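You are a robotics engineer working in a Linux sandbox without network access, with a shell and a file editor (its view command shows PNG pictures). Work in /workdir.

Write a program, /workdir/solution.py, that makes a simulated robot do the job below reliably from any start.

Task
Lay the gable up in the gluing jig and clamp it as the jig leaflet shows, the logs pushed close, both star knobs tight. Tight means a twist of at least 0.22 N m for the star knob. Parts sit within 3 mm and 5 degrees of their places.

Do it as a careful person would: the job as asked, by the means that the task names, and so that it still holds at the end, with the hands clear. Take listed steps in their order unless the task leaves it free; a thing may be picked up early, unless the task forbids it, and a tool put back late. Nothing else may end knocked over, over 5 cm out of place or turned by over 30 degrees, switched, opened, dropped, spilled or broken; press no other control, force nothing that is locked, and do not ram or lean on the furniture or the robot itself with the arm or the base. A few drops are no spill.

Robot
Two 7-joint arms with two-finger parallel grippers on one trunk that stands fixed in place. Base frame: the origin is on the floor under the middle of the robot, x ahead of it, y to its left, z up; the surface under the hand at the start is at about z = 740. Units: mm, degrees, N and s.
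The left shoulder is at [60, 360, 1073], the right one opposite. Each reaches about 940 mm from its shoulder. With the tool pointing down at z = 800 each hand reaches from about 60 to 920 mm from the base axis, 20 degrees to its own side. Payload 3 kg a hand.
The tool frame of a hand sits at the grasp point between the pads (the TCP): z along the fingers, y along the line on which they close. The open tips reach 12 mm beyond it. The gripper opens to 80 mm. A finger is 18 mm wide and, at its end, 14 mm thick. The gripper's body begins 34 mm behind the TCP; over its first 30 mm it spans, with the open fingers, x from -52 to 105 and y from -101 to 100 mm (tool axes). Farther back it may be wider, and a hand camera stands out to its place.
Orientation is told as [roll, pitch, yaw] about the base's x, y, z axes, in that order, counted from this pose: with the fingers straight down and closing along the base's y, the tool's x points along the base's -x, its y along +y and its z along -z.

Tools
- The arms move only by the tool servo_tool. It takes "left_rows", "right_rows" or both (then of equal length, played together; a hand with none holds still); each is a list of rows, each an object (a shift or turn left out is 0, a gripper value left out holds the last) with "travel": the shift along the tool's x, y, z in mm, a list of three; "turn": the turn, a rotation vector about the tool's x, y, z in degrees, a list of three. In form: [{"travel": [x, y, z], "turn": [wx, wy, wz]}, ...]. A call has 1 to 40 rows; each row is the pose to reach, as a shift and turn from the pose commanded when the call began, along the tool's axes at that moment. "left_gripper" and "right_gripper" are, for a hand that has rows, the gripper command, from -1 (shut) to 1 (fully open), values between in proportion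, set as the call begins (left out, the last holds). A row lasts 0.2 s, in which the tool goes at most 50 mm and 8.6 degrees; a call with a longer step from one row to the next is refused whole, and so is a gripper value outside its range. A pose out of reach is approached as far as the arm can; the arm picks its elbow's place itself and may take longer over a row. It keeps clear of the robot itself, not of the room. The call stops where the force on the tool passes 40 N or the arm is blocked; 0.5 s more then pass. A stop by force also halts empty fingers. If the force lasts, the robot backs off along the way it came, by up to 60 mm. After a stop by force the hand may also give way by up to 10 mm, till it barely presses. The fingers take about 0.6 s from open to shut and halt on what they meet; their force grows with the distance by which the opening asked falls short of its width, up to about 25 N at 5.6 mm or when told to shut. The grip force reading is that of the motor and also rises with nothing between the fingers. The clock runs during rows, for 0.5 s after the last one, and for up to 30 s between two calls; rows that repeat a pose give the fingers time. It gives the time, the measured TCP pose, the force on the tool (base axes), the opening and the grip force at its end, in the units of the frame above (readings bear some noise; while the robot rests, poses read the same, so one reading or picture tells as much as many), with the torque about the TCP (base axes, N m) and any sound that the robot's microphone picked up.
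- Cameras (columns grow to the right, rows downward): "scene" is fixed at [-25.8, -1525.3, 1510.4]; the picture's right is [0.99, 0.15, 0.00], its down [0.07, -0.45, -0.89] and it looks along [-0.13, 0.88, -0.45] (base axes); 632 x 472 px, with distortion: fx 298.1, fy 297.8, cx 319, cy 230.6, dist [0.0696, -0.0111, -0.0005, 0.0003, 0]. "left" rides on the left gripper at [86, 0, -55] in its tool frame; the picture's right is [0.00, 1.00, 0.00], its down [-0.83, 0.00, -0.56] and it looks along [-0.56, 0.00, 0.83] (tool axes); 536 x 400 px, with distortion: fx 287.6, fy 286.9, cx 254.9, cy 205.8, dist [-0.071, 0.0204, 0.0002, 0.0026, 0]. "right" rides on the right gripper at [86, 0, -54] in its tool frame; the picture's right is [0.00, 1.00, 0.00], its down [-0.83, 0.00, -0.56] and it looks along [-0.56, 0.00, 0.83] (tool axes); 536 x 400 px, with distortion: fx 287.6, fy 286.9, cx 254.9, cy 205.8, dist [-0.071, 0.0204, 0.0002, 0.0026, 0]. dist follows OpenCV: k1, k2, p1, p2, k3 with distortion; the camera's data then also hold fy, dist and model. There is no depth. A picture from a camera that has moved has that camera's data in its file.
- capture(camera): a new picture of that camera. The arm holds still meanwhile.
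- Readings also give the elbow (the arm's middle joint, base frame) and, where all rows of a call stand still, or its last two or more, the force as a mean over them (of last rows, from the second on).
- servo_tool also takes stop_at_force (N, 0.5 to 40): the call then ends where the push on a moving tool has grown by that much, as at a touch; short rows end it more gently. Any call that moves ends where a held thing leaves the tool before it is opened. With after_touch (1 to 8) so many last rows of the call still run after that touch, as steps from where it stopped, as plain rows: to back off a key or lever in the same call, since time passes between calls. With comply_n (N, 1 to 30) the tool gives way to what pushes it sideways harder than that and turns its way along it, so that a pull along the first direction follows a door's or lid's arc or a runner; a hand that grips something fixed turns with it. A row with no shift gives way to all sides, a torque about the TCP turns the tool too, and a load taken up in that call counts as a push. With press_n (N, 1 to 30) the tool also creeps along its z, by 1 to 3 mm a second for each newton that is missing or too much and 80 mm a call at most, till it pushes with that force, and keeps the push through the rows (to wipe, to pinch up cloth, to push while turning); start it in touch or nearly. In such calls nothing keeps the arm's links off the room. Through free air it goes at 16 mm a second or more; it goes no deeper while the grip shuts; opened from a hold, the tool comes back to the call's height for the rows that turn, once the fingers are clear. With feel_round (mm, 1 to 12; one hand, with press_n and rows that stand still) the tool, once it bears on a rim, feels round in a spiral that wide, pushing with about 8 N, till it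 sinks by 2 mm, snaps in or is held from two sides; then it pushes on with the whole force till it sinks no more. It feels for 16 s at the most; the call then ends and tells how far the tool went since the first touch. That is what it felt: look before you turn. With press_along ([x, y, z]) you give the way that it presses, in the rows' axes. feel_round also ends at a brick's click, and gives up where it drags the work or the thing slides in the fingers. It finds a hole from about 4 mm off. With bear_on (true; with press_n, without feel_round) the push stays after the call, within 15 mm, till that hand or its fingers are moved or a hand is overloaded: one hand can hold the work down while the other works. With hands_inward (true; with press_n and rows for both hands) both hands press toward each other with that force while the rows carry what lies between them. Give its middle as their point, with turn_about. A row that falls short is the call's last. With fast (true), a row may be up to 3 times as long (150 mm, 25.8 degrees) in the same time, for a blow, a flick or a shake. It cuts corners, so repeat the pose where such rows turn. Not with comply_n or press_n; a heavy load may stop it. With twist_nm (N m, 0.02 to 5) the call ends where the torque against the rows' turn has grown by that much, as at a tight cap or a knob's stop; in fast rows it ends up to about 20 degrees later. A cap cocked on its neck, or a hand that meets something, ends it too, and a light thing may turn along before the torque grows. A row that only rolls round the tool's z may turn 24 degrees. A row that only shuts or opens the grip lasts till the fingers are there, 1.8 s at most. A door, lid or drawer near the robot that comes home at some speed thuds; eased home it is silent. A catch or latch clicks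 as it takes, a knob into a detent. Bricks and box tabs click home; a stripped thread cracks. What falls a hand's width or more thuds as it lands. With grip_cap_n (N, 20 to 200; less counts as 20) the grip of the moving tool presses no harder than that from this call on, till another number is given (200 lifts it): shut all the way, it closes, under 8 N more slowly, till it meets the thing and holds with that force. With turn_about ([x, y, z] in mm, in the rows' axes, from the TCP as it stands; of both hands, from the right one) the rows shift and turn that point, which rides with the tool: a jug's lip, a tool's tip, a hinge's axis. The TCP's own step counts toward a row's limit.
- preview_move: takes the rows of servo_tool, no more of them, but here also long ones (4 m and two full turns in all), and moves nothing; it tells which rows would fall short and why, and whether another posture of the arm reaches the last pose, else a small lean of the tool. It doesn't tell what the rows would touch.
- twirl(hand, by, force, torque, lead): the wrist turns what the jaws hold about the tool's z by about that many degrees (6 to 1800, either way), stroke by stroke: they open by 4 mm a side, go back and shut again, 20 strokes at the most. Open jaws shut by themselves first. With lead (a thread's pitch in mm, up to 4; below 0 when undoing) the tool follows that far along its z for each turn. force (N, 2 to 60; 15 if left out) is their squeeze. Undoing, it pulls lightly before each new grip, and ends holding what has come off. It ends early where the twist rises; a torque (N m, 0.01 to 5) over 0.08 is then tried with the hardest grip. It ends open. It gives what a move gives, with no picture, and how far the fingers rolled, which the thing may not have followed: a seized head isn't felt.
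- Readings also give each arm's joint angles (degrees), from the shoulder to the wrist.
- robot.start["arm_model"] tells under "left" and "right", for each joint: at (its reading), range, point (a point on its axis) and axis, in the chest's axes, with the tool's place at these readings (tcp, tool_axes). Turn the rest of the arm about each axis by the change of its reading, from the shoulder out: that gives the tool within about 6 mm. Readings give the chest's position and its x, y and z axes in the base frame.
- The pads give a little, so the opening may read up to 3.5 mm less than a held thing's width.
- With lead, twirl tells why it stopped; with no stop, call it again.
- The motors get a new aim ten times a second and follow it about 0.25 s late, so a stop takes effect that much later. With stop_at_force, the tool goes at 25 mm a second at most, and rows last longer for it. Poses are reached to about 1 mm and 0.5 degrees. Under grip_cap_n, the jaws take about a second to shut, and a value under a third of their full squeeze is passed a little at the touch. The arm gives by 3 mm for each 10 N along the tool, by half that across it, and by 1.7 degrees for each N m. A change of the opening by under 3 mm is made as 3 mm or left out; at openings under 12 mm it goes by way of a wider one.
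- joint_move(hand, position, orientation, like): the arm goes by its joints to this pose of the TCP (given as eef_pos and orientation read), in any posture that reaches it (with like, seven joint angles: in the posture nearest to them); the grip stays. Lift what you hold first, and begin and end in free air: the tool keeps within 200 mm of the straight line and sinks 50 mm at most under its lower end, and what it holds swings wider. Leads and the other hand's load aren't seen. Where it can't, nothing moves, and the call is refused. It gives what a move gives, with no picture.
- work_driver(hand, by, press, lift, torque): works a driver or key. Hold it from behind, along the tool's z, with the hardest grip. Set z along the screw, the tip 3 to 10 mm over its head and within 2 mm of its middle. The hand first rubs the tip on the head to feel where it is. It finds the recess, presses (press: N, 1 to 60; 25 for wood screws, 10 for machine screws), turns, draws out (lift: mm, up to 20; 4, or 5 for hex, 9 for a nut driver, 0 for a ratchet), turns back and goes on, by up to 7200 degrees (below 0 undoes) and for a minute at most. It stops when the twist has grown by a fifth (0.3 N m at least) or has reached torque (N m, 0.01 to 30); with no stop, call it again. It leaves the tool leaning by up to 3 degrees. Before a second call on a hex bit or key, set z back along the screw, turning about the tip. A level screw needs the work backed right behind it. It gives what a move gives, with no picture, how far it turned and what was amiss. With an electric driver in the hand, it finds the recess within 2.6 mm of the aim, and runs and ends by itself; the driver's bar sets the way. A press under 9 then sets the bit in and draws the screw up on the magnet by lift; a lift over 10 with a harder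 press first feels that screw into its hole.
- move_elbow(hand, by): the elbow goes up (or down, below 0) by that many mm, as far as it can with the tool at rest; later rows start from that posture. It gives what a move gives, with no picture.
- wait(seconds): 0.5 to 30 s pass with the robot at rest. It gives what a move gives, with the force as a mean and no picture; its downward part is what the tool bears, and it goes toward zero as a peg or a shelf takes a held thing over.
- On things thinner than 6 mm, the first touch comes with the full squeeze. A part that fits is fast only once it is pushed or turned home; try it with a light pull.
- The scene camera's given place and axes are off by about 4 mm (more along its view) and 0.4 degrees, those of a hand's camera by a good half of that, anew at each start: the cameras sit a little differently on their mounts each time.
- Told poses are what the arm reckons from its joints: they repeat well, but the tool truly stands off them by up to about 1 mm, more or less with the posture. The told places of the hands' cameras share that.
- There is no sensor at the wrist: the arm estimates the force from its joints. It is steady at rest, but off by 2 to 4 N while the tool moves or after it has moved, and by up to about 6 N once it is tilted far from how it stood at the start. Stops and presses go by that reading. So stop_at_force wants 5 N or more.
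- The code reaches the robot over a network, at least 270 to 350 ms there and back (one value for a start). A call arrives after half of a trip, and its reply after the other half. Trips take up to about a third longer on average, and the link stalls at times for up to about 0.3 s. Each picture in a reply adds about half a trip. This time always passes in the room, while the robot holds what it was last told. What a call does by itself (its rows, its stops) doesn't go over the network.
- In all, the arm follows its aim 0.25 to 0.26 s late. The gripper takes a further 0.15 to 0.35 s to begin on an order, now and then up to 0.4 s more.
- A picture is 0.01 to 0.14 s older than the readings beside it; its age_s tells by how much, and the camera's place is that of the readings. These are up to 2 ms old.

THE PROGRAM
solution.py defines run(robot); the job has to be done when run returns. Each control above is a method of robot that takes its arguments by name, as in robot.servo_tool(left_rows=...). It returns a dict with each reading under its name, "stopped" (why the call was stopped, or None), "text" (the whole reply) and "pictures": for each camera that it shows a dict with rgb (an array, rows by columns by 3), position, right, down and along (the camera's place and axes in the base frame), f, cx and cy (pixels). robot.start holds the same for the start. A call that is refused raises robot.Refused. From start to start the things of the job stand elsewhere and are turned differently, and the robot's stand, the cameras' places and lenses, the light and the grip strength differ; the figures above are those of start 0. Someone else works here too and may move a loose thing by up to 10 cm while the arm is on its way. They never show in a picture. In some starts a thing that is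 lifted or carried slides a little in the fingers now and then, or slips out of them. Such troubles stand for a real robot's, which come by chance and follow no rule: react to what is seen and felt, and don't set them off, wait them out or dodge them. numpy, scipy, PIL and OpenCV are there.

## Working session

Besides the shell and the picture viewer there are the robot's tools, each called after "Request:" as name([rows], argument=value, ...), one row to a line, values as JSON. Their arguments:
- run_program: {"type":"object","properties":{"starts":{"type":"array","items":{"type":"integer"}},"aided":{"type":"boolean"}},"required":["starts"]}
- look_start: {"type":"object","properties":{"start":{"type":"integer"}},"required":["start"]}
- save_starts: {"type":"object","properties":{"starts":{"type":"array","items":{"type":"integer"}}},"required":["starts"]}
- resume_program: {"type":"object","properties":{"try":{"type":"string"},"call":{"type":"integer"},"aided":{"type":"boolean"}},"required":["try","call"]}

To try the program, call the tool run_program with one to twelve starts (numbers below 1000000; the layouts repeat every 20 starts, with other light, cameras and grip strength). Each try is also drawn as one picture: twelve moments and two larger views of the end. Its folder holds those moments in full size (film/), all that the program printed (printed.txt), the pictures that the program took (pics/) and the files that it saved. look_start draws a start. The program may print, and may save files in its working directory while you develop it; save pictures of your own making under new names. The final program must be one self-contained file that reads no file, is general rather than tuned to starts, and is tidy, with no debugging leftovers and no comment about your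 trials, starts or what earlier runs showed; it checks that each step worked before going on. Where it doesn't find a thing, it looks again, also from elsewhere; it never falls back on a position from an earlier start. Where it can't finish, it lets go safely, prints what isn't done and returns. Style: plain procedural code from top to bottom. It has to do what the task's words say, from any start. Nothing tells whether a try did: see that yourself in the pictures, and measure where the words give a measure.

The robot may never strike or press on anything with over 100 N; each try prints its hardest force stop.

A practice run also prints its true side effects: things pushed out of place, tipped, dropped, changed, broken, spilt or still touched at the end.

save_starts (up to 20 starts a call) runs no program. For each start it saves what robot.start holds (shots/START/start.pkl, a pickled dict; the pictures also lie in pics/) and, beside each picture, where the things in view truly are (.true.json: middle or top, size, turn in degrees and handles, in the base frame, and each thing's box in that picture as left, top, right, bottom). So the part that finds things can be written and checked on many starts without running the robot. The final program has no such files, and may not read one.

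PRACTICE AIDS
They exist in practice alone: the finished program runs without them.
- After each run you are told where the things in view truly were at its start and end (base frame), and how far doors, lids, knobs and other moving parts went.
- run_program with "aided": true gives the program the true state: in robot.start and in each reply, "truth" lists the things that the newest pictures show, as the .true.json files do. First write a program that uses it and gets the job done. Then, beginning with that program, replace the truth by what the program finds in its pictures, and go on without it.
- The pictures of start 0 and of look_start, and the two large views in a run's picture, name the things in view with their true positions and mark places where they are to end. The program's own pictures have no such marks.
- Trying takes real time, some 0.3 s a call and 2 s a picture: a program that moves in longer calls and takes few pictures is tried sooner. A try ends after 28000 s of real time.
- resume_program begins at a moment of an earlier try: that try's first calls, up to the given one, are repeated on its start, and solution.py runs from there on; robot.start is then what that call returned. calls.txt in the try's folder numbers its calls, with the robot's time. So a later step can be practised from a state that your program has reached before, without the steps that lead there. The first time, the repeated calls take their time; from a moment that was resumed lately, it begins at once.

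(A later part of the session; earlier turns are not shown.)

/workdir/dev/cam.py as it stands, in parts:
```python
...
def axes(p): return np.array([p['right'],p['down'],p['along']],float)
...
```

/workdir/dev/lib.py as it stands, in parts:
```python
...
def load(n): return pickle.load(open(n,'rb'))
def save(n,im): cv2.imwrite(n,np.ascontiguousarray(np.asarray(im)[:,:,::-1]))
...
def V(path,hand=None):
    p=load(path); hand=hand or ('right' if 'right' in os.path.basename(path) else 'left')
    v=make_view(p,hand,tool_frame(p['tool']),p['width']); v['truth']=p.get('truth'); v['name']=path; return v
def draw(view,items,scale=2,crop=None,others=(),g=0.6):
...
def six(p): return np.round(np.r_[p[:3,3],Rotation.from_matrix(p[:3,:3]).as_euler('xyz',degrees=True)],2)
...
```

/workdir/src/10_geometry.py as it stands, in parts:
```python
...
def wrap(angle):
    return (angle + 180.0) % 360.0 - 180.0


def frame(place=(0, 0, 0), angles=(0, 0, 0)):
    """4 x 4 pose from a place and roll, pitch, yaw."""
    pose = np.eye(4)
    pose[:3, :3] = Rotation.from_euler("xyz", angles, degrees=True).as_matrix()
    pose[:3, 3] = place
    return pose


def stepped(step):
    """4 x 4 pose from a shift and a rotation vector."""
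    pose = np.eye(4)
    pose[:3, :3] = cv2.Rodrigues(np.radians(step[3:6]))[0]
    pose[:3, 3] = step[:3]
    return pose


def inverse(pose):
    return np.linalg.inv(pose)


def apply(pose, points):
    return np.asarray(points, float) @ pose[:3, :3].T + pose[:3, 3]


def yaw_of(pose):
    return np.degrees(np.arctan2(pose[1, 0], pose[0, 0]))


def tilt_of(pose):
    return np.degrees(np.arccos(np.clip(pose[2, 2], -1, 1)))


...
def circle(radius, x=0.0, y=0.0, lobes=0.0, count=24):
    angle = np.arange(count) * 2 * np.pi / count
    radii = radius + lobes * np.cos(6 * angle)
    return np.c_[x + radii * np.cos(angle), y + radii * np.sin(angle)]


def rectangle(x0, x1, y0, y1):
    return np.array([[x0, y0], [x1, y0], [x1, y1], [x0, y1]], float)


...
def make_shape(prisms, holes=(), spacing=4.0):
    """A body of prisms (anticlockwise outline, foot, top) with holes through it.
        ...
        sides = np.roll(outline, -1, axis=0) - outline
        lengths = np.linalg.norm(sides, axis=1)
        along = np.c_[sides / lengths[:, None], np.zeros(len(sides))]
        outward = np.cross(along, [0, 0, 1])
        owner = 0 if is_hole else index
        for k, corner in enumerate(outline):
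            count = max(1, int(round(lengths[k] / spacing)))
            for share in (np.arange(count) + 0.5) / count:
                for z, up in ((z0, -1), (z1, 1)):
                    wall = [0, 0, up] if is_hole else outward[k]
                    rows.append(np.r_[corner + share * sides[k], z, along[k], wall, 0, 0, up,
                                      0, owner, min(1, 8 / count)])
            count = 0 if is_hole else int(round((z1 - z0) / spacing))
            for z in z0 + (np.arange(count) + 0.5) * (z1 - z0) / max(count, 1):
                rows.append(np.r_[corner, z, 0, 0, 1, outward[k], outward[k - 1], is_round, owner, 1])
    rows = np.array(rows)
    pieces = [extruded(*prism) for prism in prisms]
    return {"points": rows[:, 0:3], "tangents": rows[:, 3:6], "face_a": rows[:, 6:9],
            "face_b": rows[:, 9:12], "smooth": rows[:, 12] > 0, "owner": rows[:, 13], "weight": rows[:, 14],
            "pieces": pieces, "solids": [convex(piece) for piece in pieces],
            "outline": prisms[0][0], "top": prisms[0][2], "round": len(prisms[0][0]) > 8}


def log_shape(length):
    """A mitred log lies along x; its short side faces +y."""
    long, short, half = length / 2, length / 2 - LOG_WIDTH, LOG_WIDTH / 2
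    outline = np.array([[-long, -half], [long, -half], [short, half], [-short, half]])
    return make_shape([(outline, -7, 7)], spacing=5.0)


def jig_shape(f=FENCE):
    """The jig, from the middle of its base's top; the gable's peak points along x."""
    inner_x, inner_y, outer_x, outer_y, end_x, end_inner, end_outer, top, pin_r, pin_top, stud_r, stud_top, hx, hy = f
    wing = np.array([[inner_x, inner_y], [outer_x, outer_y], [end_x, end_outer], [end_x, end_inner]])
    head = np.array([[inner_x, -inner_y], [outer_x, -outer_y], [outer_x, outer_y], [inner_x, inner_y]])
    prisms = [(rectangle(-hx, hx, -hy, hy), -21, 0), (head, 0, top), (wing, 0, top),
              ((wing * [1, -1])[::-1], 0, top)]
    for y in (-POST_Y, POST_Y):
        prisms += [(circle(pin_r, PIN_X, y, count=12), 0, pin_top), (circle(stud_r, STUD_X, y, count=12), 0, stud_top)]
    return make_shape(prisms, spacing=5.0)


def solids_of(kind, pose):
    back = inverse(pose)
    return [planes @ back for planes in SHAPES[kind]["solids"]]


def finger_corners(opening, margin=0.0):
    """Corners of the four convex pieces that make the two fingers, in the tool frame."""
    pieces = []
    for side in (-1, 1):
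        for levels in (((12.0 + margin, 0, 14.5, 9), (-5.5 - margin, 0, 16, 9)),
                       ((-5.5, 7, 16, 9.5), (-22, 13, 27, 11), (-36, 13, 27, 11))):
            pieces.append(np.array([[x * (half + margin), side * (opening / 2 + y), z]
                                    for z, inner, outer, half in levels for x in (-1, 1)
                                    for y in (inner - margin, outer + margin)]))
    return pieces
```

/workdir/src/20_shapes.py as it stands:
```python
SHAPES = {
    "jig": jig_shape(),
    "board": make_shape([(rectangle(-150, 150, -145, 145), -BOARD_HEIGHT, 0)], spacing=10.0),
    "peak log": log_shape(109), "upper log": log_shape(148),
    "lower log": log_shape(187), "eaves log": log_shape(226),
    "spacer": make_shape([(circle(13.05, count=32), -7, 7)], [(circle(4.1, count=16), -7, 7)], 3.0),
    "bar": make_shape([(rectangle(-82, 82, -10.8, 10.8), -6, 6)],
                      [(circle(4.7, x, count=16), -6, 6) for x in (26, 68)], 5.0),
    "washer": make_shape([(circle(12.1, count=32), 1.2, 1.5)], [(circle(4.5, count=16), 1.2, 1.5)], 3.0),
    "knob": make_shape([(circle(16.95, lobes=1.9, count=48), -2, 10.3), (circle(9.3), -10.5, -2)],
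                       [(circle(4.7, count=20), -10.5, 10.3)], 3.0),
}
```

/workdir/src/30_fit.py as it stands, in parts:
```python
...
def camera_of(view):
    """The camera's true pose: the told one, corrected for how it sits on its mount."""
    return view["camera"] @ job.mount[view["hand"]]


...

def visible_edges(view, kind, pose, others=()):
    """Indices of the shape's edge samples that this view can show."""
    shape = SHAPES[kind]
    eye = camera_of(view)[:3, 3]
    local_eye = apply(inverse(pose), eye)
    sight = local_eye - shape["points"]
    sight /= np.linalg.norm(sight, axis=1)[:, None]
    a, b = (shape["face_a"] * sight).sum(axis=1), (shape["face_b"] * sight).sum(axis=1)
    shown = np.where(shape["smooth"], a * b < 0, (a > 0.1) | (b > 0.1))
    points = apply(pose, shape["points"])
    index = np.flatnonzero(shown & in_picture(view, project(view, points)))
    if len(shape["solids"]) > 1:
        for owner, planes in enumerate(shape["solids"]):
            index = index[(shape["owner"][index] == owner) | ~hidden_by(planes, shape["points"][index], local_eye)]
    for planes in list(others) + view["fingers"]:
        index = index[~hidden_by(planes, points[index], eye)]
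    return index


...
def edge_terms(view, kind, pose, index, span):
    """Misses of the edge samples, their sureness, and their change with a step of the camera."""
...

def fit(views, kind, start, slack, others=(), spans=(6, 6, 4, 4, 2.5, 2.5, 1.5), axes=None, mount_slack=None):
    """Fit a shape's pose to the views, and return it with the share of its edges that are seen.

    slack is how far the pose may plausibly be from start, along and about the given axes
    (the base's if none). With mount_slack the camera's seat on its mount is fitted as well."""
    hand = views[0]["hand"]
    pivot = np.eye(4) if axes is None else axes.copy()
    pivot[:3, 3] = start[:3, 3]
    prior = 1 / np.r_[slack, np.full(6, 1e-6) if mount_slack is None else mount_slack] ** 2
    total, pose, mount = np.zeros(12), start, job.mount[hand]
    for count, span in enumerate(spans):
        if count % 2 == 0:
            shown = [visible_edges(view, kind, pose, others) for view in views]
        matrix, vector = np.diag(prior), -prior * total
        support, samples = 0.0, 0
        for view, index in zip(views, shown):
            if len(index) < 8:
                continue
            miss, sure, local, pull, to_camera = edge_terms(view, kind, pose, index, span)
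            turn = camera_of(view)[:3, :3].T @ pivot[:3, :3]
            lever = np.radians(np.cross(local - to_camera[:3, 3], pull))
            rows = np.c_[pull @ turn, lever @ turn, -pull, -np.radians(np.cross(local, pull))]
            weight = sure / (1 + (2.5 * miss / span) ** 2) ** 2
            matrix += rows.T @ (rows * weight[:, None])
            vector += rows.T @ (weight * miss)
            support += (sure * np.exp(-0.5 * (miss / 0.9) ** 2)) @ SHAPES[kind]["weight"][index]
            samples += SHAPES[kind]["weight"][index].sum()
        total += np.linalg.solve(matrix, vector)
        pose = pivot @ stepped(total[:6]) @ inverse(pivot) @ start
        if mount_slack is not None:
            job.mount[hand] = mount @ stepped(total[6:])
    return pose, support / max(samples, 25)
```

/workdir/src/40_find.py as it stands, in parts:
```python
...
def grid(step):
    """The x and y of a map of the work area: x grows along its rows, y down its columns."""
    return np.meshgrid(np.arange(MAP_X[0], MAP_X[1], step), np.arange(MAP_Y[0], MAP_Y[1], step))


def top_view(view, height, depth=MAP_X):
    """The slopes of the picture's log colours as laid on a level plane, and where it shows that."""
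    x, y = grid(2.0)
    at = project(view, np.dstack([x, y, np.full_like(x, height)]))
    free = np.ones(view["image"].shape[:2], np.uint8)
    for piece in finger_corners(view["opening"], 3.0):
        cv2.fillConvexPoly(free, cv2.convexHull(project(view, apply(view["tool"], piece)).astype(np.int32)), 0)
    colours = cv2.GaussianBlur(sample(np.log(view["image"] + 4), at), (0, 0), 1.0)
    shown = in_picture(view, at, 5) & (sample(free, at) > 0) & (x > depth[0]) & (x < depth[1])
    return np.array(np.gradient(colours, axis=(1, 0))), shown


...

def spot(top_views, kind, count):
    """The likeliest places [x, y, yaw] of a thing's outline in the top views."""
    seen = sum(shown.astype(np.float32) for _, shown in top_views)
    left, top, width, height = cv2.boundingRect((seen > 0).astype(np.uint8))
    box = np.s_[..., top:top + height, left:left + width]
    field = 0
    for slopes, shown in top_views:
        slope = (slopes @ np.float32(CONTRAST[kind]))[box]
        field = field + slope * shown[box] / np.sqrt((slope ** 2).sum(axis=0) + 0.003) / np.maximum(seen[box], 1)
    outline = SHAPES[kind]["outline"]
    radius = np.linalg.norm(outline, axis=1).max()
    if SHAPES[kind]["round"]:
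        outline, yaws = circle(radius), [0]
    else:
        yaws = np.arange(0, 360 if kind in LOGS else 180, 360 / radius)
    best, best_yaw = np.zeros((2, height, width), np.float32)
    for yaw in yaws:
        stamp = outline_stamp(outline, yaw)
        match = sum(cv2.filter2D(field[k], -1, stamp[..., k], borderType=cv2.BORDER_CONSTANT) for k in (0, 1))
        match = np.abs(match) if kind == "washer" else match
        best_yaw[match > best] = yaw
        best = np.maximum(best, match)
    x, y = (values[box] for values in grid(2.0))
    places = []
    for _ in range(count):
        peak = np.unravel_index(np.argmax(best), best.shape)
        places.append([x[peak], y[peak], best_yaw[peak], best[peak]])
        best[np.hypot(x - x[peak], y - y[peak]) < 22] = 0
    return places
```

```bash
cd /workdir && grep "pushed\|felt\|down \[" runs/006_start9/printed.txt | cut -c1-200 | head -24; ls runs/006_start9 | head -20; grep -n "stops so far" -r runs/006_start9/calls.txt | head -3; head -c 1500 runs/006_start9/calls.txt; tail -5 runs/006_start9/printed.txt | cut -c1-600
```

```text
18 down [597.5, 69.7, 775.4, 0.1, 0.1, -90.2] F [0.0, 0.2, 2.8] M [0.03, 0.1, 0.07] w 18.7 24.9 stopped in row 7 (left hand): the force on the tool changed by as much as was asked; the commanded pose 
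29 pushed [595.9, 70.0, 777.3, -0.3, 0.0, -89.6] F [-2.4, -0.3, 1.1] M [-0.15, -0.09, -0.04] w 0.0 19.3 stopped in row 20 (left hand): the force on the tool changed by as much as was asked; the comman
46 down [578.2, 69.2, 774.7, 0.0, 0.0, -90.3] F [-2.0, -1.2, 1.0] M [0.14, -0.06, 0.02] w 18.7 24.8 stopped in row 7 (left hand): the force on the tool changed by as much as was asked; the commanded p
57 pushed [576.2, 70.7, 777.0, 0.0, 0.0, -89.9] F [-1.9, -1.1, 1.4] M [0.13, 0.16, -0.05] w 0.0 19.0 stopped in row 21 (left hand): the force on the tool changed by as much as was asked; the commanded
74 down [559.3, 69.5, 774.0, 0.0, 0.0, -89.9] F [2.4, -1.8, 3.8] M [0.0, 0.28, 0.03] w 18.7 25.5 
85 pushed [556.9, 70.2, 776.2, 0.0, 0.1, -89.9] F [-4.1, 0.2, 0.9] M [-0.02, -0.2, 0.02] w 0.0 19.7 stopped in row 20 (left hand): the force on the tool changed by as much as was asked; the commanded 
102 down [539.0, 69.9, 774.7, 0.1, 0.0, -90.0] F [-1.6, 1.2, 4.1] M [0.15, 0.15, 0.11] w 18.7 25.4 
113 pushed [537.4, 70.1, 775.0, -0.4, -0.1, -90.1] F [-3.6, -2.1, 0.7] M [0.2, -0.15, 0.04] w 0.0 18.9 stopped in row 20 (left hand): the force on the tool changed by as much as was asked; the command
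138 down [695.5, 104.8, 774.8, 0.0, 0.0, 0.0] F [0.0, -0.9, 5.3] M [0.03, 0.0, -0.05] w 24.6 24.8 
162 down [695.2, 35.0, 775.1, -0.1, -0.2, -0.0] F [0.2, -1.2, 3.4] M [-0.05, 0.01, 0.02] w 24.6 24.8 
183 down [673.8, 104.7, 797.3, 0.0, -0.1, 180.0] F [1.4, -1.1, 2.8] M [0.07, 0.07, 0.0] w 21.1 25.0 stopped in row 20 (right hand): the force on the tool changed by as much as was asked; the commanded
194 felt [673.2, 104.8, 793.8, 0.1, -0.2, 179.9] F [1.9, -0.1, 1.1] M [-0.13, 0.14, -0.11] w 21.1 25.1 stopped in row 3 (right hand): it sank and bears again, or is held from two sides; the commanded 
218 down [674.9, 35.0, 787.0, 0.0, 0.0, 180.1] F [-0.1, -1.1, 3.0] M [0.22, 0.0, 0.03] w 0.0 19.7 
240 down [654.1, 104.3, 799.2, -0.1, 0.0, -0.0] F [4.0, -1.5, 2.8] M [-0.06, 0.03, 0.04] w 23.0 25.6 
258 down [654.0, 34.8, 800.3, -0.1, 0.0, -0.0] F [0.3, -0.7, 0.6] M [-0.02, 0.09, 0.05] w 23.0 24.8 
279 down [654.0, 105.0, 818.5, 0.2, 0.2, 89.8] F [0.4, -0.5, 0.6] M [0.07, 0.05, 0.11] w 35.9 24.9 stopped in row 9 (right hand): the force on the tool changed by as much as was asked; the commanded p
476 down [653.2, 35.1, 815.7, 0.2, 0.2, 89.9] F [0.2, -0.2, 0.1] M [-0.07, 0.02, 0.06] w 35.9 24.7 stopped in row 9 (right hand): the force on the tool changed by as much as was asked; the commanded p
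bar-1_down.pkl
bar-1_held.pkl
bar1_down.pkl
bar1_held.pkl
calls.txt
eaves_down.pkl
eaves_held.pkl
eaves_prepush.pkl
eaves_pushed.pkl
end.pkl
film
film.png
knob-1_down.pkl
knob-1_held.pkl
knob-1_tw0.pkl
knob-1_tw1.pkl
knob-1_tw2.pkl
knob1_down.pkl
knob1_held.pkl
knob1_tw0.pkl
1 2.4 s servo_tool
2 5.9 s servo_tool
3 7.7 s servo_tool
4 9.2 s servo_tool
5 10.9 s servo_tool
6 11.3 s capture
7 15.3 s servo_tool
8 17.9 s servo_tool
9 18.3 s capture
10 20.3 s servo_tool
11 21.7 s servo_tool
12 23.3 s servo_tool
13 23.8 s capture
14 28.9 s servo_tool
15 30.9 s servo_tool
16 31.3 s capture
17 33.9 s servo_tool
18 35.8 s servo_tool
19 37.3 s servo_tool
20 38.9 s servo_tool
21 39.4 s capture
22 43.4 s servo_tool
23 46.0 s servo_tool
24 46.4 s capture
25 48.1 s servo_tool
26 49.4 s servo_tool
27 51.1 s servo_tool
28 51.5 s capture
29 56.7 s servo_tool
30 58.5 s servo_tool
31 59.0 s capture
32 61.9 s servo_tool
33 63.7 s servo_tool
34 65.2 s servo_tool
35 66.9 s servo_tool
36 67.3 s capture
37 71.5 s servo_tool
38 73.8 s servo_tool
39 74.3 s capture
40 76.0 s servo_tool
41 77.3 s servo_tool
42 79.1 s servo_tool
43 79.5 s capture
44 84.6 s servo_tool
45 86.6 s servo_tool
46 87.0 s capture
47 89.8 s servo_tool
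48 91.7 s servo_tool
49 93.2 s servo_tool
50 94.8 s servo_tool
51 95.2 s capture
52 99.3 s servo_tool
53 101.6 s servo_tool
54 101.9 s capture
55 104.5 s servo_tool
56 106.0 s servo_tool
57 107.7 s servo_tool
58 108.1 s capture
59 113.1 s servo_tool
60 115.7 s servo_tool
61 116.2 s capture
62 119.9 s servo_tool
63 122.2 s servo_tool
64 124.0 s servo_tool
65 126.2 s servo_tool
66 128.1 s servo_tool
67 132.6 s servo_tool
68 133.0 s capture
69 138.5 s servo_tool
70 138.9 s capture
71 140.6 s servo_tool
72 142.1 s servo_tool
73 145.6 s servo_tool
74 147.5 s se['stops so far: 1, the hardest at 40 N', 'fingers rolled: 900.0', 'strokes: 6']
606 knob [([653.0, 103.0, 801.0], 70.0, 0), ([652.0, 33.0, 801.0], 161.0, 0)]
641 twirl [651.9, 32.7, 811.2, 0.0, -0.2, 74.3] F [-0.7, -0.5, 0.4] M [-0.04, -0.12, 0.07] w 55.0 0.1 the twist at the wrist rose to the torque asked for
['stops so far: 1, the hardest at 40 N', 'fingers rolled: 184.0', 'strokes: 4', 'stopped: the twist at the wrist rose to the torque asked for']
641 knob [([653.0, 103.0, 801.0], 70.0, 0), ([653.0, 33.0, 801.0], -30.0, 0)]
```

```bash
cd /workdir && cat > src/00_head.py <<'E'
"""Lay the gable up in the gluing jig and clamp it as the leaflet shows.

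The four logs are laid and pushed home, peak first. The heel spacers, the clamping bars,
the washers and the star knobs follow, and the knobs are turned tight. Everything is
located by fitting its known edges to the hand cameras' pictures: before it is taken,
while it is held and after it is let go. Lengths are in mm, angles in degrees, forces in N.
"""
from types import SimpleNamespace

import cv2
import numpy as np
from scipy.spatial import ConvexHull
from scipy.spatial.transform import Rotation

# The table and the things on it. The jig's measures count from the middle of its base's top.
TABLE_Z = 740.0
MAP_X, MAP_Y = (150.0, 950.0), (-760.0, 760.0)
BOARD_HEIGHT, JIG_HEIGHT, PEG_HEIGHT = 9.0, 21.0, 8.0
FENCE_X, STUD_X, PIN_X, POST_Y = 8.95, 34.2, 76.2, 35.0
STUD_TOP, PIN_TOP = 41.0, 23.0
LOG_WIDTH = 19.5
LOGS = ("peak log", "upper log", "lower log", "eaves log")

# For each kind: the mix of log red, green and blue in which it stands out.
CONTRAST = {"jig": (1, 0, -1), "board": (0, 0, -1), "spacer": (1, 0, 0), "bar": (1, 0, -1),
            "washer": (0, 0, 1), "knob": (-1, 0, 0), **dict.fromkeys(LOGS, (1, 0, 0))}
# The share of its edges that must be seen for it to count as found, in the order of search.
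FOUND = {**dict.fromkeys(LOGS[::-1], 0.4), "bar": 0.45, "spacer": 0.5, "washer": 0.6, "knob": 0.2}
# Where along it the pads take it, best first: the camera must see an end or a hole.
GRIP_AT = {"peak log": (0, -15, 15), "upper log": (0, -25, 20), "lower log": (-10, -40, 20),
           "eaves log": (-30, -55, 0), "bar": (47, 30, 60, 5), "spacer": (0,), "washer": (0,), "knob": (0,)}

# The robot.
SIDE = {"left": 1, "right": -1}
SHOULDER = np.array([60.0, 360.0, 1073.0])
REACH = 706.0
FINGERS_DOWN = np.diag([-1.0, 1.0, -1.0, 1.0])
FINGER_THICKNESS = 14.0
TRAVEL_Z = TABLE_Z + 105.0
TOUCH_FORCE = 7.0
KNOB_TORQUE, KNOB_PITCH = 0.3, 1.25

# What the program knows as it goes along; start_job fills it.
job = SimpleNamespace()


class Mishap(Exception):
    """A step did not go as planned and has to be tried again."""
E
python - <<'E'
s=open('/workdir/src/10_geometry.py').read()
s=s.replace('''                for z, up in ((z0, -1), (z1, 1)):
''','''                for z, up in ((z0, -1), (z1, 1)) if z1 - z0 > spacing else ((z1, 1),):
''')
s=s.replace('''"outline": prisms[0][0], "top": prisms[0][2], "round": len(prisms[0][0]) > 8}''','''"corners": np.vstack(pieces), "outline": prisms[0][0], "span": prisms[0][1:],
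            "round": len(prisms[0][0]) > 8}''')
old=s[s.index('def jig_shape('):s.index('def solids_of(')]
s=s.replace(old,'''def jig_shape():
    """The jig's base, fence, pins and studs; the gable's peak points along x."""
    head = np.array([[FENCE_X, -35.1], [22.5, -39.4], [22.5, 39.4], [FENCE_X, 35.1]])
    wing = np.array([head[3], head[2], [-65.0, 126.7], [-65.0, 109.1]])
    prisms = [(rectangle(-99.4, 99.4, -137.2, 137.2), -JIG_HEIGHT, 0)]
    prisms += [(outline, 0, 9.65) for outline in (head, wing, (wing * [1, -1])[::-1])]
    for y in (-POST_Y, POST_Y):
        prisms += [(circle(4, PIN_X, y, count=12), 0, PIN_TOP - 0.6), (circle(4, STUD_X, y, count=12), 0, STUD_TOP - 1.5)]
    return make_shape(prisms, spacing=5.0)


''')
s=s.replace('def log_shape(length):','def log_shape(length):').replace('spacing=5.0)\n\n\ndef jig','spacing=4.5)\n\n\ndef jig')
old=s[s.index('def solids_of('):s.index('def finger_corners(')]
s=s.replace(old,'')
open('/workdir/src/10_geometry.py','w').write(s)
open('/workdir/src/20_shapes.py','w').write('''SHAPES = {
    "jig": jig_shape(),
    "board": make_shape([(rectangle(-150, 150, -145, 145), -BOARD_HEIGHT, 0)], spacing=10.0),
    "peg": make_shape([(circle(7), -10, 6)]),
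    **{name: log_shape(109 + 2 * LOG_WIDTH * row) for row, name in enumerate(LOGS)},
    "spacer": make_shape([(circle(13.05, count=32), -7, 7)], [(circle(4.1, count=16), -7, 7)], 3.0),
    "bar": make_shape([(rectangle(-81.8, 81.8, -10.75, 10.75), -6, 6)],
                      [(circle(4.7, x, count=16), -6, 6) for x in (26, 68)], 5.0),
    "washer": make_shape([(circle(12.1, count=32), -1.5, 1.5)], [(circle(4.5, count=16), -1.5, 1.5)]),
    "knob": make_shape([(circle(16.95, lobes=1.9, count=48), -2, 10.3), (circle(9.4), -10.5, -2)],
                       [(circle(4.7, count=20), -10.5, 10.3)], 3.0),
}

# The leaflet's steps: each part and its place in the jig.
STEPS = [(name, frame((FENCE_X - LOG_WIDTH * (row + 0.5), 0, 7), (0, 0, -90))) for row, name in enumerate(LOGS)]
STEPS += [(kind, frame((x, y, z))) for kind, x, z in
          (("spacer", PIN_X, 7), ("bar", STUD_X - 26, 20), ("washer", STUD_X, 27.5), ("knob", STUD_X, 39.5))
          for y in (POST_Y, -POST_Y)]
''')
s=open('/workdir/src/30_fit.py').read()
s=s.replace('''def visible_edges(view''','''def solids_of(things):
    return [planes @ inverse(thing.pose) for thing in things for planes in SHAPES[thing.kind]["solids"]]


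def visible_edges(view''')
old=s[s.index('def fit('):]
s=s.replace(old,'''def fit(views, kind, start, slack, others=(), spans=(6, 6, 4, 4, 2.5, 2.5, 1.5), axes=None, mount_slack=None):
    """Fit a shape's pose to the edges in the views, searching so many pixels (spans) in turn.

    slack is how far the pose may plausibly be from start, along and about the given axes
    (the base's if none). With mount_slack the camera's seat on its mount is fitted as well."""
    hand = views[0]["hand"]
    pivot = np.eye(4) if axes is None else axes.copy()
    pivot[:3, 3] = start[:3, 3]
    prior = 1 / np.r_[slack, np.full(6, 1e-6) if mount_slack is None else mount_slack] ** 2
    total, pose, mount = np.zeros(12), start, job.mount[hand]
    for count, span in enumerate(spans):
        if count % 2 == 0:
            shown = [visible_edges(view, kind, pose, others) for view in views]
        matrix, vector = np.diag(prior), -prior * total
        for view, index in zip(views, shown):
            if len(index) < 8:
                continue
            miss, sure, local, pull, to_camera = edge_terms(view, kind, pose, index, span)
            turn = camera_of(view)[:3, :3].T @ pivot[:3, :3]
            lever = np.radians(np.cross(local - to_camera[:3, 3], pull))
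            rows = np.c_[pull @ turn, lever @ turn, -pull, -np.radians(np.cross(local, pull))]
            weight = sure / (1 + (2.5 * miss / span) ** 2) ** 2
            matrix += rows.T @ (rows * weight[:, None])
            vector += rows.T @ (weight * miss)
        total += np.linalg.solve(matrix, vector)
        pose = pivot @ stepped(total[:6]) @ inverse(pivot) @ start
        if mount_slack is not None:
            job.mount[hand] = mount @ stepped(total[6:])
    return pose


def support(views, kind, pose, others=(), both_ends=False):
    """The share of a shape's edges that the views bear out; with both_ends, its worse end counts too."""
    shape = SHAPES[kind]
    seen, expected = np.zeros((2, len(shape["points"])))
    for view in views:
        index = visible_edges(view, kind, pose, others)
        if len(index) >= 8:
            miss, sure = edge_terms(view, kind, pose, index, 1.5)[:2]
            seen[index] += sure * np.exp(-0.5 * (miss / 0.9) ** 2) * shape["weight"][index]
            expected[index] += shape["weight"][index]
    share = seen.sum() / max(expected.sum(), 25)
    if both_ends and not shape["round"]:
        crosswise = np.abs(shape["tangents"][:, 0]) < 0.9
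        ends = [crosswise & (side * shape["points"][:, 0] > 0) for side in (-1, 1)]
        share = np.sqrt(share * min(seen[end].sum() / max(expected[end].sum(), 4) for end in ends))
    return share


def best_fit(views, kind, starts, slack, others=(), both_ends=False, **options):
    """The best of the fits from several starting poses, as a thing with a kind, pose and score."""
    poses = [fit(views, kind, start, slack, others, **options) for start in starts]
    scores = [support(views, kind, pose, others, both_ends) for pose in poses]
    return SimpleNamespace(kind=kind, pose=poses[np.argmax(scores)], score=max(scores), views=views)
''')
open('/workdir/src/30_fit.py','w').write(s)
s=open('/workdir/src/40_find.py').read()
s=s.replace('''def top_view(view, height, depth=MAP_X):''','''def height_map(things, margin=0):
    """The height of the table and the things on it, mm by mm, with each widened by margin."""
    heights = np.full(grid(1.0)[0].shape, job.table_z, np.float32)
    pieces = [apply(thing.pose, piece) for thing in things for piece in SHAPES[thing.kind]["pieces"]]
    for corners in sorted(pieces, key=lambda piece: piece[:, 2].max()):
        hull = cv2.convexHull(np.round((corners[:, :2] - [MAP_X[0], MAP_Y[0]]) * 16).astype(np.int32))
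        cv2.fillConvexPoly(heights, hull, float(corners[:, 2].max()), shift=4)
    return cv2.dilate(heights, cv2.getStructuringElement(cv2.MORPH_ELLIPSE, (2 * margin + 1,) * 2))


def height_at(heights, points):
    cells = np.clip(np.round(points[:, :2] - [MAP_X[0], MAP_Y[0]]).astype(int), 0, np.array(heights.shape[::-1]) - 1)
    return heights[cells[:, 1], cells[:, 0]]


def placed_things():
    return [SimpleNamespace(kind=STEPS[step][0], pose=job.jig @ place) for step, place in job.placed.items()]


def all_things(but=None):
    things = [SimpleNamespace(kind="jig", pose=job.jig)] + list(job.boards.values()) + job.pegs
    return things + placed_things() + [part for part in job.loose if part is not but]


def top_view(view, height, depth=MAP_X):''')
s=s.replace('''def spot(top_views, kind, count):
    """The likeliest places [x, y, yaw] of a thing's outline in the top views."""
    seen = sum(shown.astype(np.float32) for _, shown in top_views)
    left, top, width, height = cv2.boundingRect((seen > 0).astype(np.uint8))
    box = np.s_[..., top:top + height, left:left + width]
    field = 0
''','''def spot(top_views, kind, count, known=()):
    """The likeliest places [x, y, yaw] of a thing's outline in the top views, apart from known things."""
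    seen = sum(shown.astype(np.float32) for _, shown in top_views)
    left, top, width, height = cv2.boundingRect((seen > 0).astype(np.uint8))
    box = np.s_[..., top:top + height, left:left + width]
    taken = (height_map(known, 2)[::2, ::2] > job.table_z + 1)[box]
    field = 0
''')
s=s.replace('''    x, y = (values[box] for values in grid(2.0))
    places = []
    for _ in range(count):
        peak = np.unravel_index(np.argmax(best), best.shape)
        places.append([x[peak], y[peak], best_yaw[peak], best[peak]])
        best[np.hypot(x - x[peak], y - y[peak]) < 22] = 0
    return places
''','''    best[taken] = 0
    x, y = (values[box] for values in grid(2.0))
    places = []
    while len(places) < count and best.max() > 0.25:
        peak = np.unravel_index(np.argmax(best), best.shape)
        places.append((x[peak], y[peak], best_yaw[peak]))
        best[np.hypot(x - x[peak], y - y[peak]) < 22] = 0
    return places


def attitudes(kind, yaw, by_a_step):
    """How a part may lie: flat, and otherwise. Only by a step can it lean."""
    turns = [frame(angles=(0, 0, turn)) for turn in {"bar": (0, 180), "knob": (0, 30)}.get(kind, (0,))]
    if SHAPES[kind]["round"]:
        tilts = {"spacer": [90], "knob": [39, 90, 180], "washer": []}[kind] + [22] * by_a_step
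        tipped = [(0, tilt, way) for tilt in tilts for way in range(0, 360, 360 if tilt == 180 else 45)]
    else:
        tipped = [(roll, 0, yaw) for roll in [-90, 90] + [-30, 0, 30] * by_a_step]
    return ([frame(angles=(0, 0, yaw)) @ turn for turn in turns],
            [frame(angles=angles) @ turn for angles in tipped for turn in turns])


def identify(views, kind, x, y, yaw, heights):
    """The pose in which a part near x, y best explains the views."""
    shape = SHAPES[kind]
    under = height_at(heights, apply(frame((x, y, 0), (0, 0, yaw)), shape["points"] * [1.05, 1.3, 1]))
    by_a_step = int(np.ptp(under) > 3)
    levels = set(np.percentile(under, (0, 50, 100), method="nearest"))
    raised = {level + PEG_HEIGHT for level in levels if kind == "washer"}
    flat, tipped = attitudes(kind, yaw, by_a_step)

    def resting(turned, level):
        return frame((x, y, level - apply(turned, shape["corners"])[:, 2].min())) @ turned

    part = best_fit(views, kind, [resting(turned, level) for turned in flat for level in levels | raised],
                    [5, 5, 0.7, 0.4, 0.4, 8], both_ends=True, spans=(9, 9, 6, 6, 4, 2.5, 2.5, 1.5))
    if tipped:
        other = best_fit(views, kind, [resting(turned, np.mean(under)) for turned in tipped],
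                         [5, 5, 4, 12, 12, 12], both_ends=True)
        if other.score > 1.1 * part.score and (by_a_step or tilt_of(other.pose) > 30):
            return other
    return part


def identify_again(views, part):
    """Try all the ways a part may lie once more, now centred on it."""
    heights = height_map(all_things(but=part))
    again = identify(views, part.kind, *part.pose[:2, 3], yaw_of(part.pose), heights)
    same = best_fit(views, part.kind, [part.pose], slack_of(part), both_ends=True)
    return again if again.score > 0.92 * same.score else same


def slack_of(part):
    """How far a closer look may shift and turn a part that has been found."""
    return [3, 3, 0.7, 0.3, 0.3, 4] if tilt_of(part.pose) < 2 else [3, 3, 3, 6, 6, 6]


def find_parts(views):
    """Add the loose parts that the views show to those that are known."""
    tops = [top_view(view, job.table_z + 21, job.jig[0, 3] + np.array([-270, 195])) for view in views]
    for kind in FOUND:
        missing = sum(name == kind and step not in job.placed for step, (name, _) in enumerate(STEPS))
        if missing <= sum(part.kind == kind for part in job.loose):
            continue
        heights = height_map(all_things())
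        known = job.loose + [thing for thing in placed_things() if thing.kind == kind or kind in LOGS]
        parts = [identify(views, kind, *place, heights) for place in spot(tops, kind, missing + 2, known)]
        parts = [identify_again(views, part) for part in parts if part.score > 0.6 * FOUND[kind]]
        for part in sorted(parts, key=lambda part: -part.score):
            apart = all(np.linalg.norm(part.pose[:2, 3] - other.pose[:2, 3]) > 15 for other in job.loose)
            if part.score > FOUND[kind] and apart and missing > sum(other.kind == kind for other in job.loose):
                job.loose.append(part)


def find_board(views, side):
    """Note the board on that side of the jig, if the views show it."""
    tops = [top_view(view, job.table_z + BOARD_HEIGHT) for view in views]
    starts = [frame((x, y, job.table_z + BOARD_HEIGHT), (0, 0, yaw + turn))
              for x, y, yaw in spot(tops, "board", 1) for turn in (0, 90)]
    if starts:
        board = best_fit(views, "board", starts, [5, 5, 0.5, 0.1, 0.1, 3])
        if board.score > 0.25:
            job.boards[side] = board
''')
open('/workdir/src/40_find.py','w').write(s)
E
cat > dev/t_find.py <<'E'
exec(open('/workdir/dev/lib.py').read())
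import time
M=load('dev/mounts.pkl')
for (s,h),(m,J) in M.items():
    if len(sys.argv)>1 and h!=sys.argv[1]: continue
    T=load(f'runs/008_start{s}/truth.pkl'); t0=time.time()
    job.mount[h]=m; job.jig=J; job.table_z=J[2,3]-21; job.boards={}; job.pegs=[]; job.loose=[]; job.placed={} if h=='left' else {k:STEPS[k][1] for k in range(4)}
    vs=[V(f'runs/008_start{s}/{h}_sur{k}.pkl') for k in range(4)]
    find_board(vs,1); b=job.boards.get(1); find_parts(vs); line=[]
    for p in [b]+job.loose:
        tr=[t for t in T if all(w in t['name'] for w in p.kind.split())]
        t=min(tr,key=lambda t:np.linalg.norm(t['centre']-p.pose[:3,3])); e=np.linalg.norm((t['centre']-p.pose[:3,3])[:2 if p is b else 3])
        line.append('%s %.2f e%.1f'%(p.kind.split()[0],p.score,e)+(' T%d/%d'%(tilt_of(p.pose),t['tilt']) if max(tilt_of(p.pose),t['tilt'])>1.5 else '')+(' Y%d'%wrap(yaw_of(p.pose)-t['yaw']) if p is not b and not SHAPES[p.kind]['round'] and abs(wrap(yaw_of(p.pose)-t['yaw']))>1.5 else ''))
    print(s,h[0],round(time.time()-t0),'s',' | '.join(line))
E
export OMP_NUM_THREADS=1 OPENBLAS_NUM_THREADS=1; python dev/t_find.py left > /tmp/l.txt & python dev/t_find.py right > /tmp/r.txt; wait; cat /tmp/l.txt /tmp/r.txt
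```

```text
0 l 23 s board 0.72 e1.4 | eaves 0.65 e1.2 | lower 0.43 e1.7 | upper 0.55 e1.3 | peak 0.50 e2.4 | knob 0.26 e456.2 T46/39 | knob 0.24 e575.7 T87/39
23 l 17 s board 0.79 e0.7 | eaves 0.58 e1.9 | lower 0.64 e2.1 | upper 0.57 e1.9 | peak 0.63 e1.4 | knob 0.32 e631.5 T79/0
24 l 21 s board 0.84 e0.3 | eaves 0.72 e1.9 | lower 0.78 e1.1 T12/14 | upper 0.68 e2.2 | peak 0.56 e1.3 | knob 0.22 e386.5 T43/0 | knob 0.22 e393.5 T21/0
32 l 27 s board 0.81 e1.0 | eaves 0.84 e0.6 | lower 0.90 e0.3 | upper 0.77 e1.0 | peak 0.61 e1.2
33 l 22 s board 0.83 e0.2 | eaves 0.78 e0.9 | lower 0.69 e0.5 | upper 0.72 e1.0 | peak 0.57 e189.9 T28/14 Y161 | knob 0.27 e554.9 T96/0 | knob 0.25 e840.2 T50/0
34 l 16 s board 0.80 e0.6 | eaves 0.69 e1.7 | lower 0.60 e1.4 | upper 0.66 e1.4 | peak 0.56 e2.4 T26/28 | knob 0.30 e474.8 T85/0 | knob 0.23 e448.8 T29/0
36 l 14 s board 0.77 e0.8 | eaves 0.68 e1.6 | lower 0.80 e0.9 | upper 0.60 e1.4 | peak 0.55 e4.3 T91/90 Y179 | knob 0.22 e423.2 T98/0
18 l 15 s board 0.83 e0.4 | eaves 0.75 e1.1 | lower 0.87 e1.2 | upper 0.58 e1.0 | peak 0.53 e0.9 | knob 0.23 e674.4 T79/0
0 r 17 s board 0.70 e1.0 | bar 0.81 e1.4 T28/30 | bar 0.60 e1.2 | spacer 0.83 e0.5 | spacer 0.73 e1.2 T34/35 | washer 0.88 e1.1 | washer 0.86 e1.0 | knob 0.51 e0.6 | knob 0.40 e0.5 T40/39
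23 r 13 s board 0.81 e1.3 | bar 0.87 e1.5 | bar 0.82 e1.7 | spacer 0.92 e1.4 | spacer 0.81 e1.8 | washer 0.87 e2.0 | washer 0.86 e2.3 | knob 0.69 e2.4 | knob 0.47 e2.0 T40/39
24 r 14 s board 0.69 e0.6 | bar 0.68 e1.3 T9/11 | bar 0.49 e0.6 | spacer 0.69 e1.4 | spacer 0.67 e1.7 | washer 0.76 e1.6 | washer 0.73 e1.7 | knob 0.65 e1.9 | knob 0.58 e1.8
32 r 14 s board 0.71 e0.1 | bar 0.90 e0.3 | bar 0.80 e0.2 | spacer 0.86 e0.7 | spacer 0.78 e1.1 | washer 0.86 e0.9 | washer 0.84 e0.9 | knob 0.65 e0.9 T0/3 | knob 0.63 e0.7
33 r 18 s board 0.72 e0.3 | bar 0.71 e1.0 | bar 0.57 e3.0 T10/10 | spacer 0.68 e1.5 | spacer 0.65 e1.6 | washer 0.71 e1.7 | washer 0.71 e1.5 | knob 0.61 e1.3 | knob 0.56 e0.9
34 r 16 s board 0.81 e1.2 | bar 0.88 e1.4 | bar 0.82 e0.8 | spacer 0.83 e0.7 T28/29 | spacer 0.79 e1.7 | washer 0.89 e1.8 | washer 0.87 e1.8 | knob 0.67 e1.9 | knob 0.57 e1.7
36 r 15 s board 0.81 e0.6 | bar 0.88 e0.6 | bar 0.86 e0.2 | spacer 0.86 e1.2 | spacer 0.82 e1.4 | washer 0.89 e1.3 | washer 0.85 e1.3 | knob 0.66 e1.1 | knob 0.65 e1.3
18 r 12 s board 0.81 e0.2 | bar 0.84 e0.5 | bar 0.73 e0.4 | spacer 0.88 e1.0 | spacer 0.72 e1.8 T25/27 | washer 0.86 e0.9 | washer 0.83 e1.0 | knob 0.66 e1.1 | knob 0.60 e1.1
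```

```bash
cd /workdir && python - <<'E'
s=open('/workdir/src/40_find.py').read()
old=s[s.index('def identify(views'):s.index('def identify_again')]
s=s.replace(old,'''def identify(views, kind, x, y, yaw, heights):
    """The pose in which a part near x, y best explains the views."""
    shape = SHAPES[kind]
    under = height_at(heights, apply(frame((x, y, 0), (0, 0, yaw)), shape["points"] * [1.05, 1.3, 1]))
    by_a_step = int(np.ptp(under) > 3)
    levels = set(np.percentile(under, (0, 50, 100), method="nearest"))
    levels |= {level + PEG_HEIGHT for level in levels if kind == "washer"}
    flat, tipped = attitudes(kind, yaw, by_a_step)
    parts = []
    for turned, level in [(turned, level) for turned in flat for level in levels] + [(t, None) for t in tipped]:
        start = frame((x, y, (level or np.mean(under)) - apply(turned, shape["corners"])[:, 2].min())) @ turned
        slack = [5, 5, 0.7, 0.4, 0.4, 8] if level else [5, 5, 4, 12, 12, 12]
        part = best_fit(views, kind, [start], slack, both_ends=True, spans=(8, 8, 5, 4, 2.5, 2.5, 1.5))
        if level or by_a_step or tilt_of(part.pose) > 30:
            part.score *= resting_well(part, heights) * (1.0 if level else 0.9)
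            parts.append(part)
    return max(parts, key=lambda part: part.score)


def resting_well(part, heights):
    """1 for a part that lies on what is under it; less as it sinks into that or floats."""
    points = apply(part.pose, SHAPES[part.kind]["points"])
    gaps = points[:, 2] - height_at(heights, points)
    floats = gaps.min() - (PEG_HEIGHT + 3) * (part.kind == "washer")
    return np.exp(-(max(-np.percentile(gaps, 10) - 3, floats - 3, 0) / 4) ** 2)


''')
old=s[s.index('def identify_again'):s.index('def slack_of')]
s=s.replace(old,'''def identify_again(views, part):
    """Try all the ways a part may lie once more, now centred on it."""
    heights = height_map(all_things(but=part))
    again = identify(views, part.kind, *part.pose[:2, 3], yaw_of(part.pose), heights)
    same = best_fit(views, part.kind, [part.pose], slack_of(part), both_ends=True)
    same.score *= 0.9 * resting_well(same, heights)
    return max(again, same, key=lambda part: part.score)


''')
s=s.replace('''        for part in sorted(parts, key=lambda part: -part.score):''','''        job.dbg.append((kind, sorted([round(p.score, 2) for p in parts])[::-1]))
        for part in sorted(parts, key=lambda part: -part.score):''')
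open('/workdir/src/40_find.py','w').write(s)
E
sed -i "s/job.pegs=\[\];/job.pegs=[]; job.dbg=[];/; s/    print(s,h\[0\],round(time.time()-t0),'s',' | '.join(line))/&; print('      ',*['%s %s'%(k.split()[0],'\/'.join('%.2f'%x for x in v)) for k,v in job.dbg if v])/" dev/t_find.py
export OMP_NUM_THREADS=1 OPENBLAS_NUM_THREADS=1; python dev/t_find.py left > /tmp/l.txt & python dev/t_find.py right > /tmp/r.txt; wait; cat /tmp/l.txt /tmp/r.txt
```

```text
0 l 14 s board 0.72 e1.4 | eaves 0.65 e1.2 | lower 0.43 e1.7 | upper 0.55 e1.2 | peak 0.50 e2.4 | knob 0.22 e457.6 T46/39 | knob 0.21 e575.8 T87/39
       eaves 0.65 lower 0.43 upper 0.55 peak 0.50 knob 0.22/0.21/0.18
23 l 14 s board 0.79 e0.7 | eaves 0.58 e1.9 | lower 0.64 e2.1 | upper 0.57 e1.9 | peak 0.62 e1.4 | knob 0.34 e633.6 T100/0
       eaves 0.58 lower 0.64 upper 0.57 peak 0.62 spacer 0.37 knob 0.34/0.19/0.14
24 l 14 s board 0.84 e0.3 | eaves 0.72 e1.9 | lower 0.68 e1.0 T12/14 | upper 0.67 e2.2 | peak 0.56 e1.3 | knob 0.27 e393.9 T112/0
       eaves 0.72/0.22 lower 0.68 upper 0.67 peak 0.56 spacer 0.35 knob 0.27/0.16/0.15/0.13
32 l 18 s board 0.81 e1.0 | eaves 0.84 e0.6 | lower 0.89 e0.3 | upper 0.77 e1.0 | peak 0.61 e1.2
       eaves 0.84 lower 0.89 upper 0.77/0.27 peak 0.61 knob 0.15/0.14/0.14/0.13
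33 l 15 s board 0.83 e0.2 | eaves 0.78 e0.9 | lower 0.69 e0.5 | upper 0.72 e1.0 | peak 0.50 e1.1 T10/14 | knob 0.28 e864.5 T81/0 | knob 0.27 e841.0 T80/0
       eaves 0.78 lower 0.69 upper 0.72 peak 0.50/0.46 knob 0.28/0.27/0.24/0.13
34 l 16 s board 0.80 e0.6 | eaves 0.69 e1.7 | lower 0.60 e1.4 | upper 0.66 e1.4 | peak 0.51 e2.4 T26/28 | knob 0.27 e474.8 T85/0
       eaves 0.69 lower 0.60 upper 0.66 peak 0.51 spacer 0.37/0.32 knob 0.27/0.19/0.17/0.14
36 l 15 s board 0.77 e0.8 | eaves 0.68 e1.6 | lower 0.80 e0.9 | upper 0.60 e1.4 | peak 0.48 e4.3 T91/90 Y179 | knob 0.21 e421.5 T99/0
       eaves 0.68 lower 0.80 upper 0.60 peak 0.48/0.44 knob 0.21/0.16/0.15/0.13
18 l 15 s board 0.83 e0.4 | eaves 0.75 e1.1 | lower 0.87 e1.2 | upper 0.58 e1.0 | peak 0.53 e0.9
       eaves 0.75 lower 0.87 upper 0.58 peak 0.53/0.35 knob 0.18/0.15/0.13
0 r 11 s board 0.70 e1.0 | bar 0.73 e1.4 T28/30 | bar 0.60 e1.2 | spacer 0.83 e0.5 | spacer 0.65 e1.2 T34/35 | washer 0.88 e1.1 | washer 0.86 e1.0 | knob 0.52 e0.6 | knob 0.36 e0.5 T39/39
       bar 0.73/0.60 spacer 0.83/0.65/0.43/0.42 washer 0.88/0.86 knob 0.52/0.36/0.14
23 r 11 s board 0.81 e1.3 | bar 0.86 e1.5 | bar 0.82 e1.7 | spacer 0.92 e1.4 | spacer 0.80 e1.8 | washer 0.87 e2.0 | washer 0.87 e2.3 | knob 0.69 e2.4 | knob 0.42 e2.0 T40/39
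       bar 0.86/0.82 spacer 0.92/0.80/0.41 washer 0.87/0.87 knob 0.69/0.42/0.30/0.27
24 r 11 s board 0.69 e0.6 | bar 0.67 e1.0 T7/11 | bar 0.49 e0.6 | spacer 0.70 e1.4 | spacer 0.67 e1.7 | washer 0.76 e1.6 | washer 0.73 e1.7 | knob 0.65 e1.9 | knob 0.58 e1.8
       bar 0.67/0.49 spacer 0.70/0.67/0.42 washer 0.76/0.73 knob 0.65/0.58/0.21/0.18
32 r 12 s board 0.71 e0.1 | bar 0.90 e0.3 | bar 0.80 e0.2 | spacer 0.86 e0.7 | spacer 0.78 e1.1 | washer 0.86 e0.9 | washer 0.84 e0.9 | knob 0.65 e0.9 T0/3 | knob 0.63 e0.7
       bar 0.90/0.80/0.34 spacer 0.86/0.78/0.48 washer 0.86/0.84 knob 0.65/0.63/0.25
33 r 12 s board 0.72 e0.3 | bar 0.71 e1.0 | bar 0.51 e3.0 T10/10 | spacer 0.69 e1.5 | spacer 0.65 e1.6 | washer 0.71 e1.7 | washer 0.71 e1.5 | knob 0.61 e1.3 | knob 0.56 e0.9
       bar 0.71/0.51 spacer 0.69/0.65/0.43/0.30 washer 0.71/0.71 knob 0.61/0.56/0.20/0.15
34 r 13 s board 0.81 e1.2 | bar 0.88 e1.4 | bar 0.82 e0.8 | spacer 0.78 e1.6 | spacer 0.75 e0.7 T28/29 | washer 0.89 e1.8 | washer 0.87 e1.8 | knob 0.67 e1.9 | knob 0.57 e1.7
       bar 0.88/0.82 spacer 0.78/0.75/0.42 washer 0.89/0.87 knob 0.67/0.57/0.21/0.16
36 r 12 s board 0.81 e0.6 | bar 0.88 e0.6 | bar 0.86 e0.2 | spacer 0.86 e1.2 | spacer 0.82 e1.4 | washer 0.89 e1.3 | washer 0.85 e1.3 | knob 0.66 e1.1 | knob 0.65 e1.3
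       bar 0.88/0.86 spacer 0.86/0.82/0.44 washer 0.89/0.85 knob 0.66/0.65/0.20/0.19
18 r 10 s board 0.81 e0.2 | bar 0.84 e0.5 | bar 0.73 e0.4 | spacer 0.88 e1.0 | spacer 0.65 e1.8 T26/27 | washer 0.86 e0.9 | washer 0.83 e1.0 | knob 0.66 e1.1 | knob 0.60 e1.1
       bar 0.84/0.73 spacer 0.88/0.65/0.43/0.39 washer 0.86/0.83 knob 0.66/0.60
```

```bash
cd /workdir && cat > dev/t_x.py <<'E'
exec(open('/workdir/dev/lib.py').read())
M=load('dev/mounts.pkl'); rows=[]
for s in (33,36,34):
    h='left'; m,J=M[s,h]
    job.mount[h]=m; job.jig=J; job.table_z=J[2,3]-21; job.boards={}; job.pegs=[]; job.loose=[]; job.placed={}; job.dbg=[]
    vs=[V(f'runs/008_start{s}/{h}_sur{k}.pkl') for k in range(4)]
    find_board(vs,1); F=dict(FOUND); [FOUND.pop(k) for k in ('peak log','bar','spacer','washer','knob')]; find_parts(vs); FOUND.update(F)
    tops = [top_view(view, job.table_z + 21, job.jig[0, 3] + np.array([-270, 195])) for view in vs]
    H=height_map(all_things())
    for pl in spot(tops,'peak log',3,job.loose):
        p=identify_again(vs,identify(vs,'peak log',*pl,H)); print(s,np.round(pl),six(inverse(J)@p.pose),round(p.score,2),round(resting_well(p,H),2))
        if p.score>.4: rows.append(np.hstack([draw(v,[('peak log',p.pose)],scale=3,crop=(480,260)) for v in vs]))
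save('pics/m.png',np.vstack(rows))
E
python dev/t_x.py
```

```text
33 [342. 232. 247.] [-177.56  261.16   -7.42    8.64    5.9  -113.73] 0.5 1.0
33 [508. 158. 234.] [ -18.04  182.11    9.49    0.      0.07 -135.45] 0.23 1.0
33 [456.  74.  46.] [-69.21 106.61   6.77 -28.42   1.98  47.52] 0.46 0.91
36 [612. 160. 241.] [  -9.4   188.87   10.07    0.05    0.05 -121.92] 0.08 1.0
36 [416. 276.  72.] [-200.3   307.19   -7.7    91.36   -0.03   71.62] 0.48 0.98
36 [556.  74.  46.] [-68.33 106.71   6.21 -31.23   1.4   47.9 ] 0.44 0.83
34 [668. 448.  72.] [152.3  328.82  -8.45  26.83  -0.35  70.63] 0.51 1.0
34 [522. 308. 124.] [  4.38 185.64   5.9   24.18  -4.86 128.3 ] 0.24 1.0
34 [490. 310. 241.] [ -29.55  190.85    9.39    0.03    0.06 -118.83] 0.12 1.0
```

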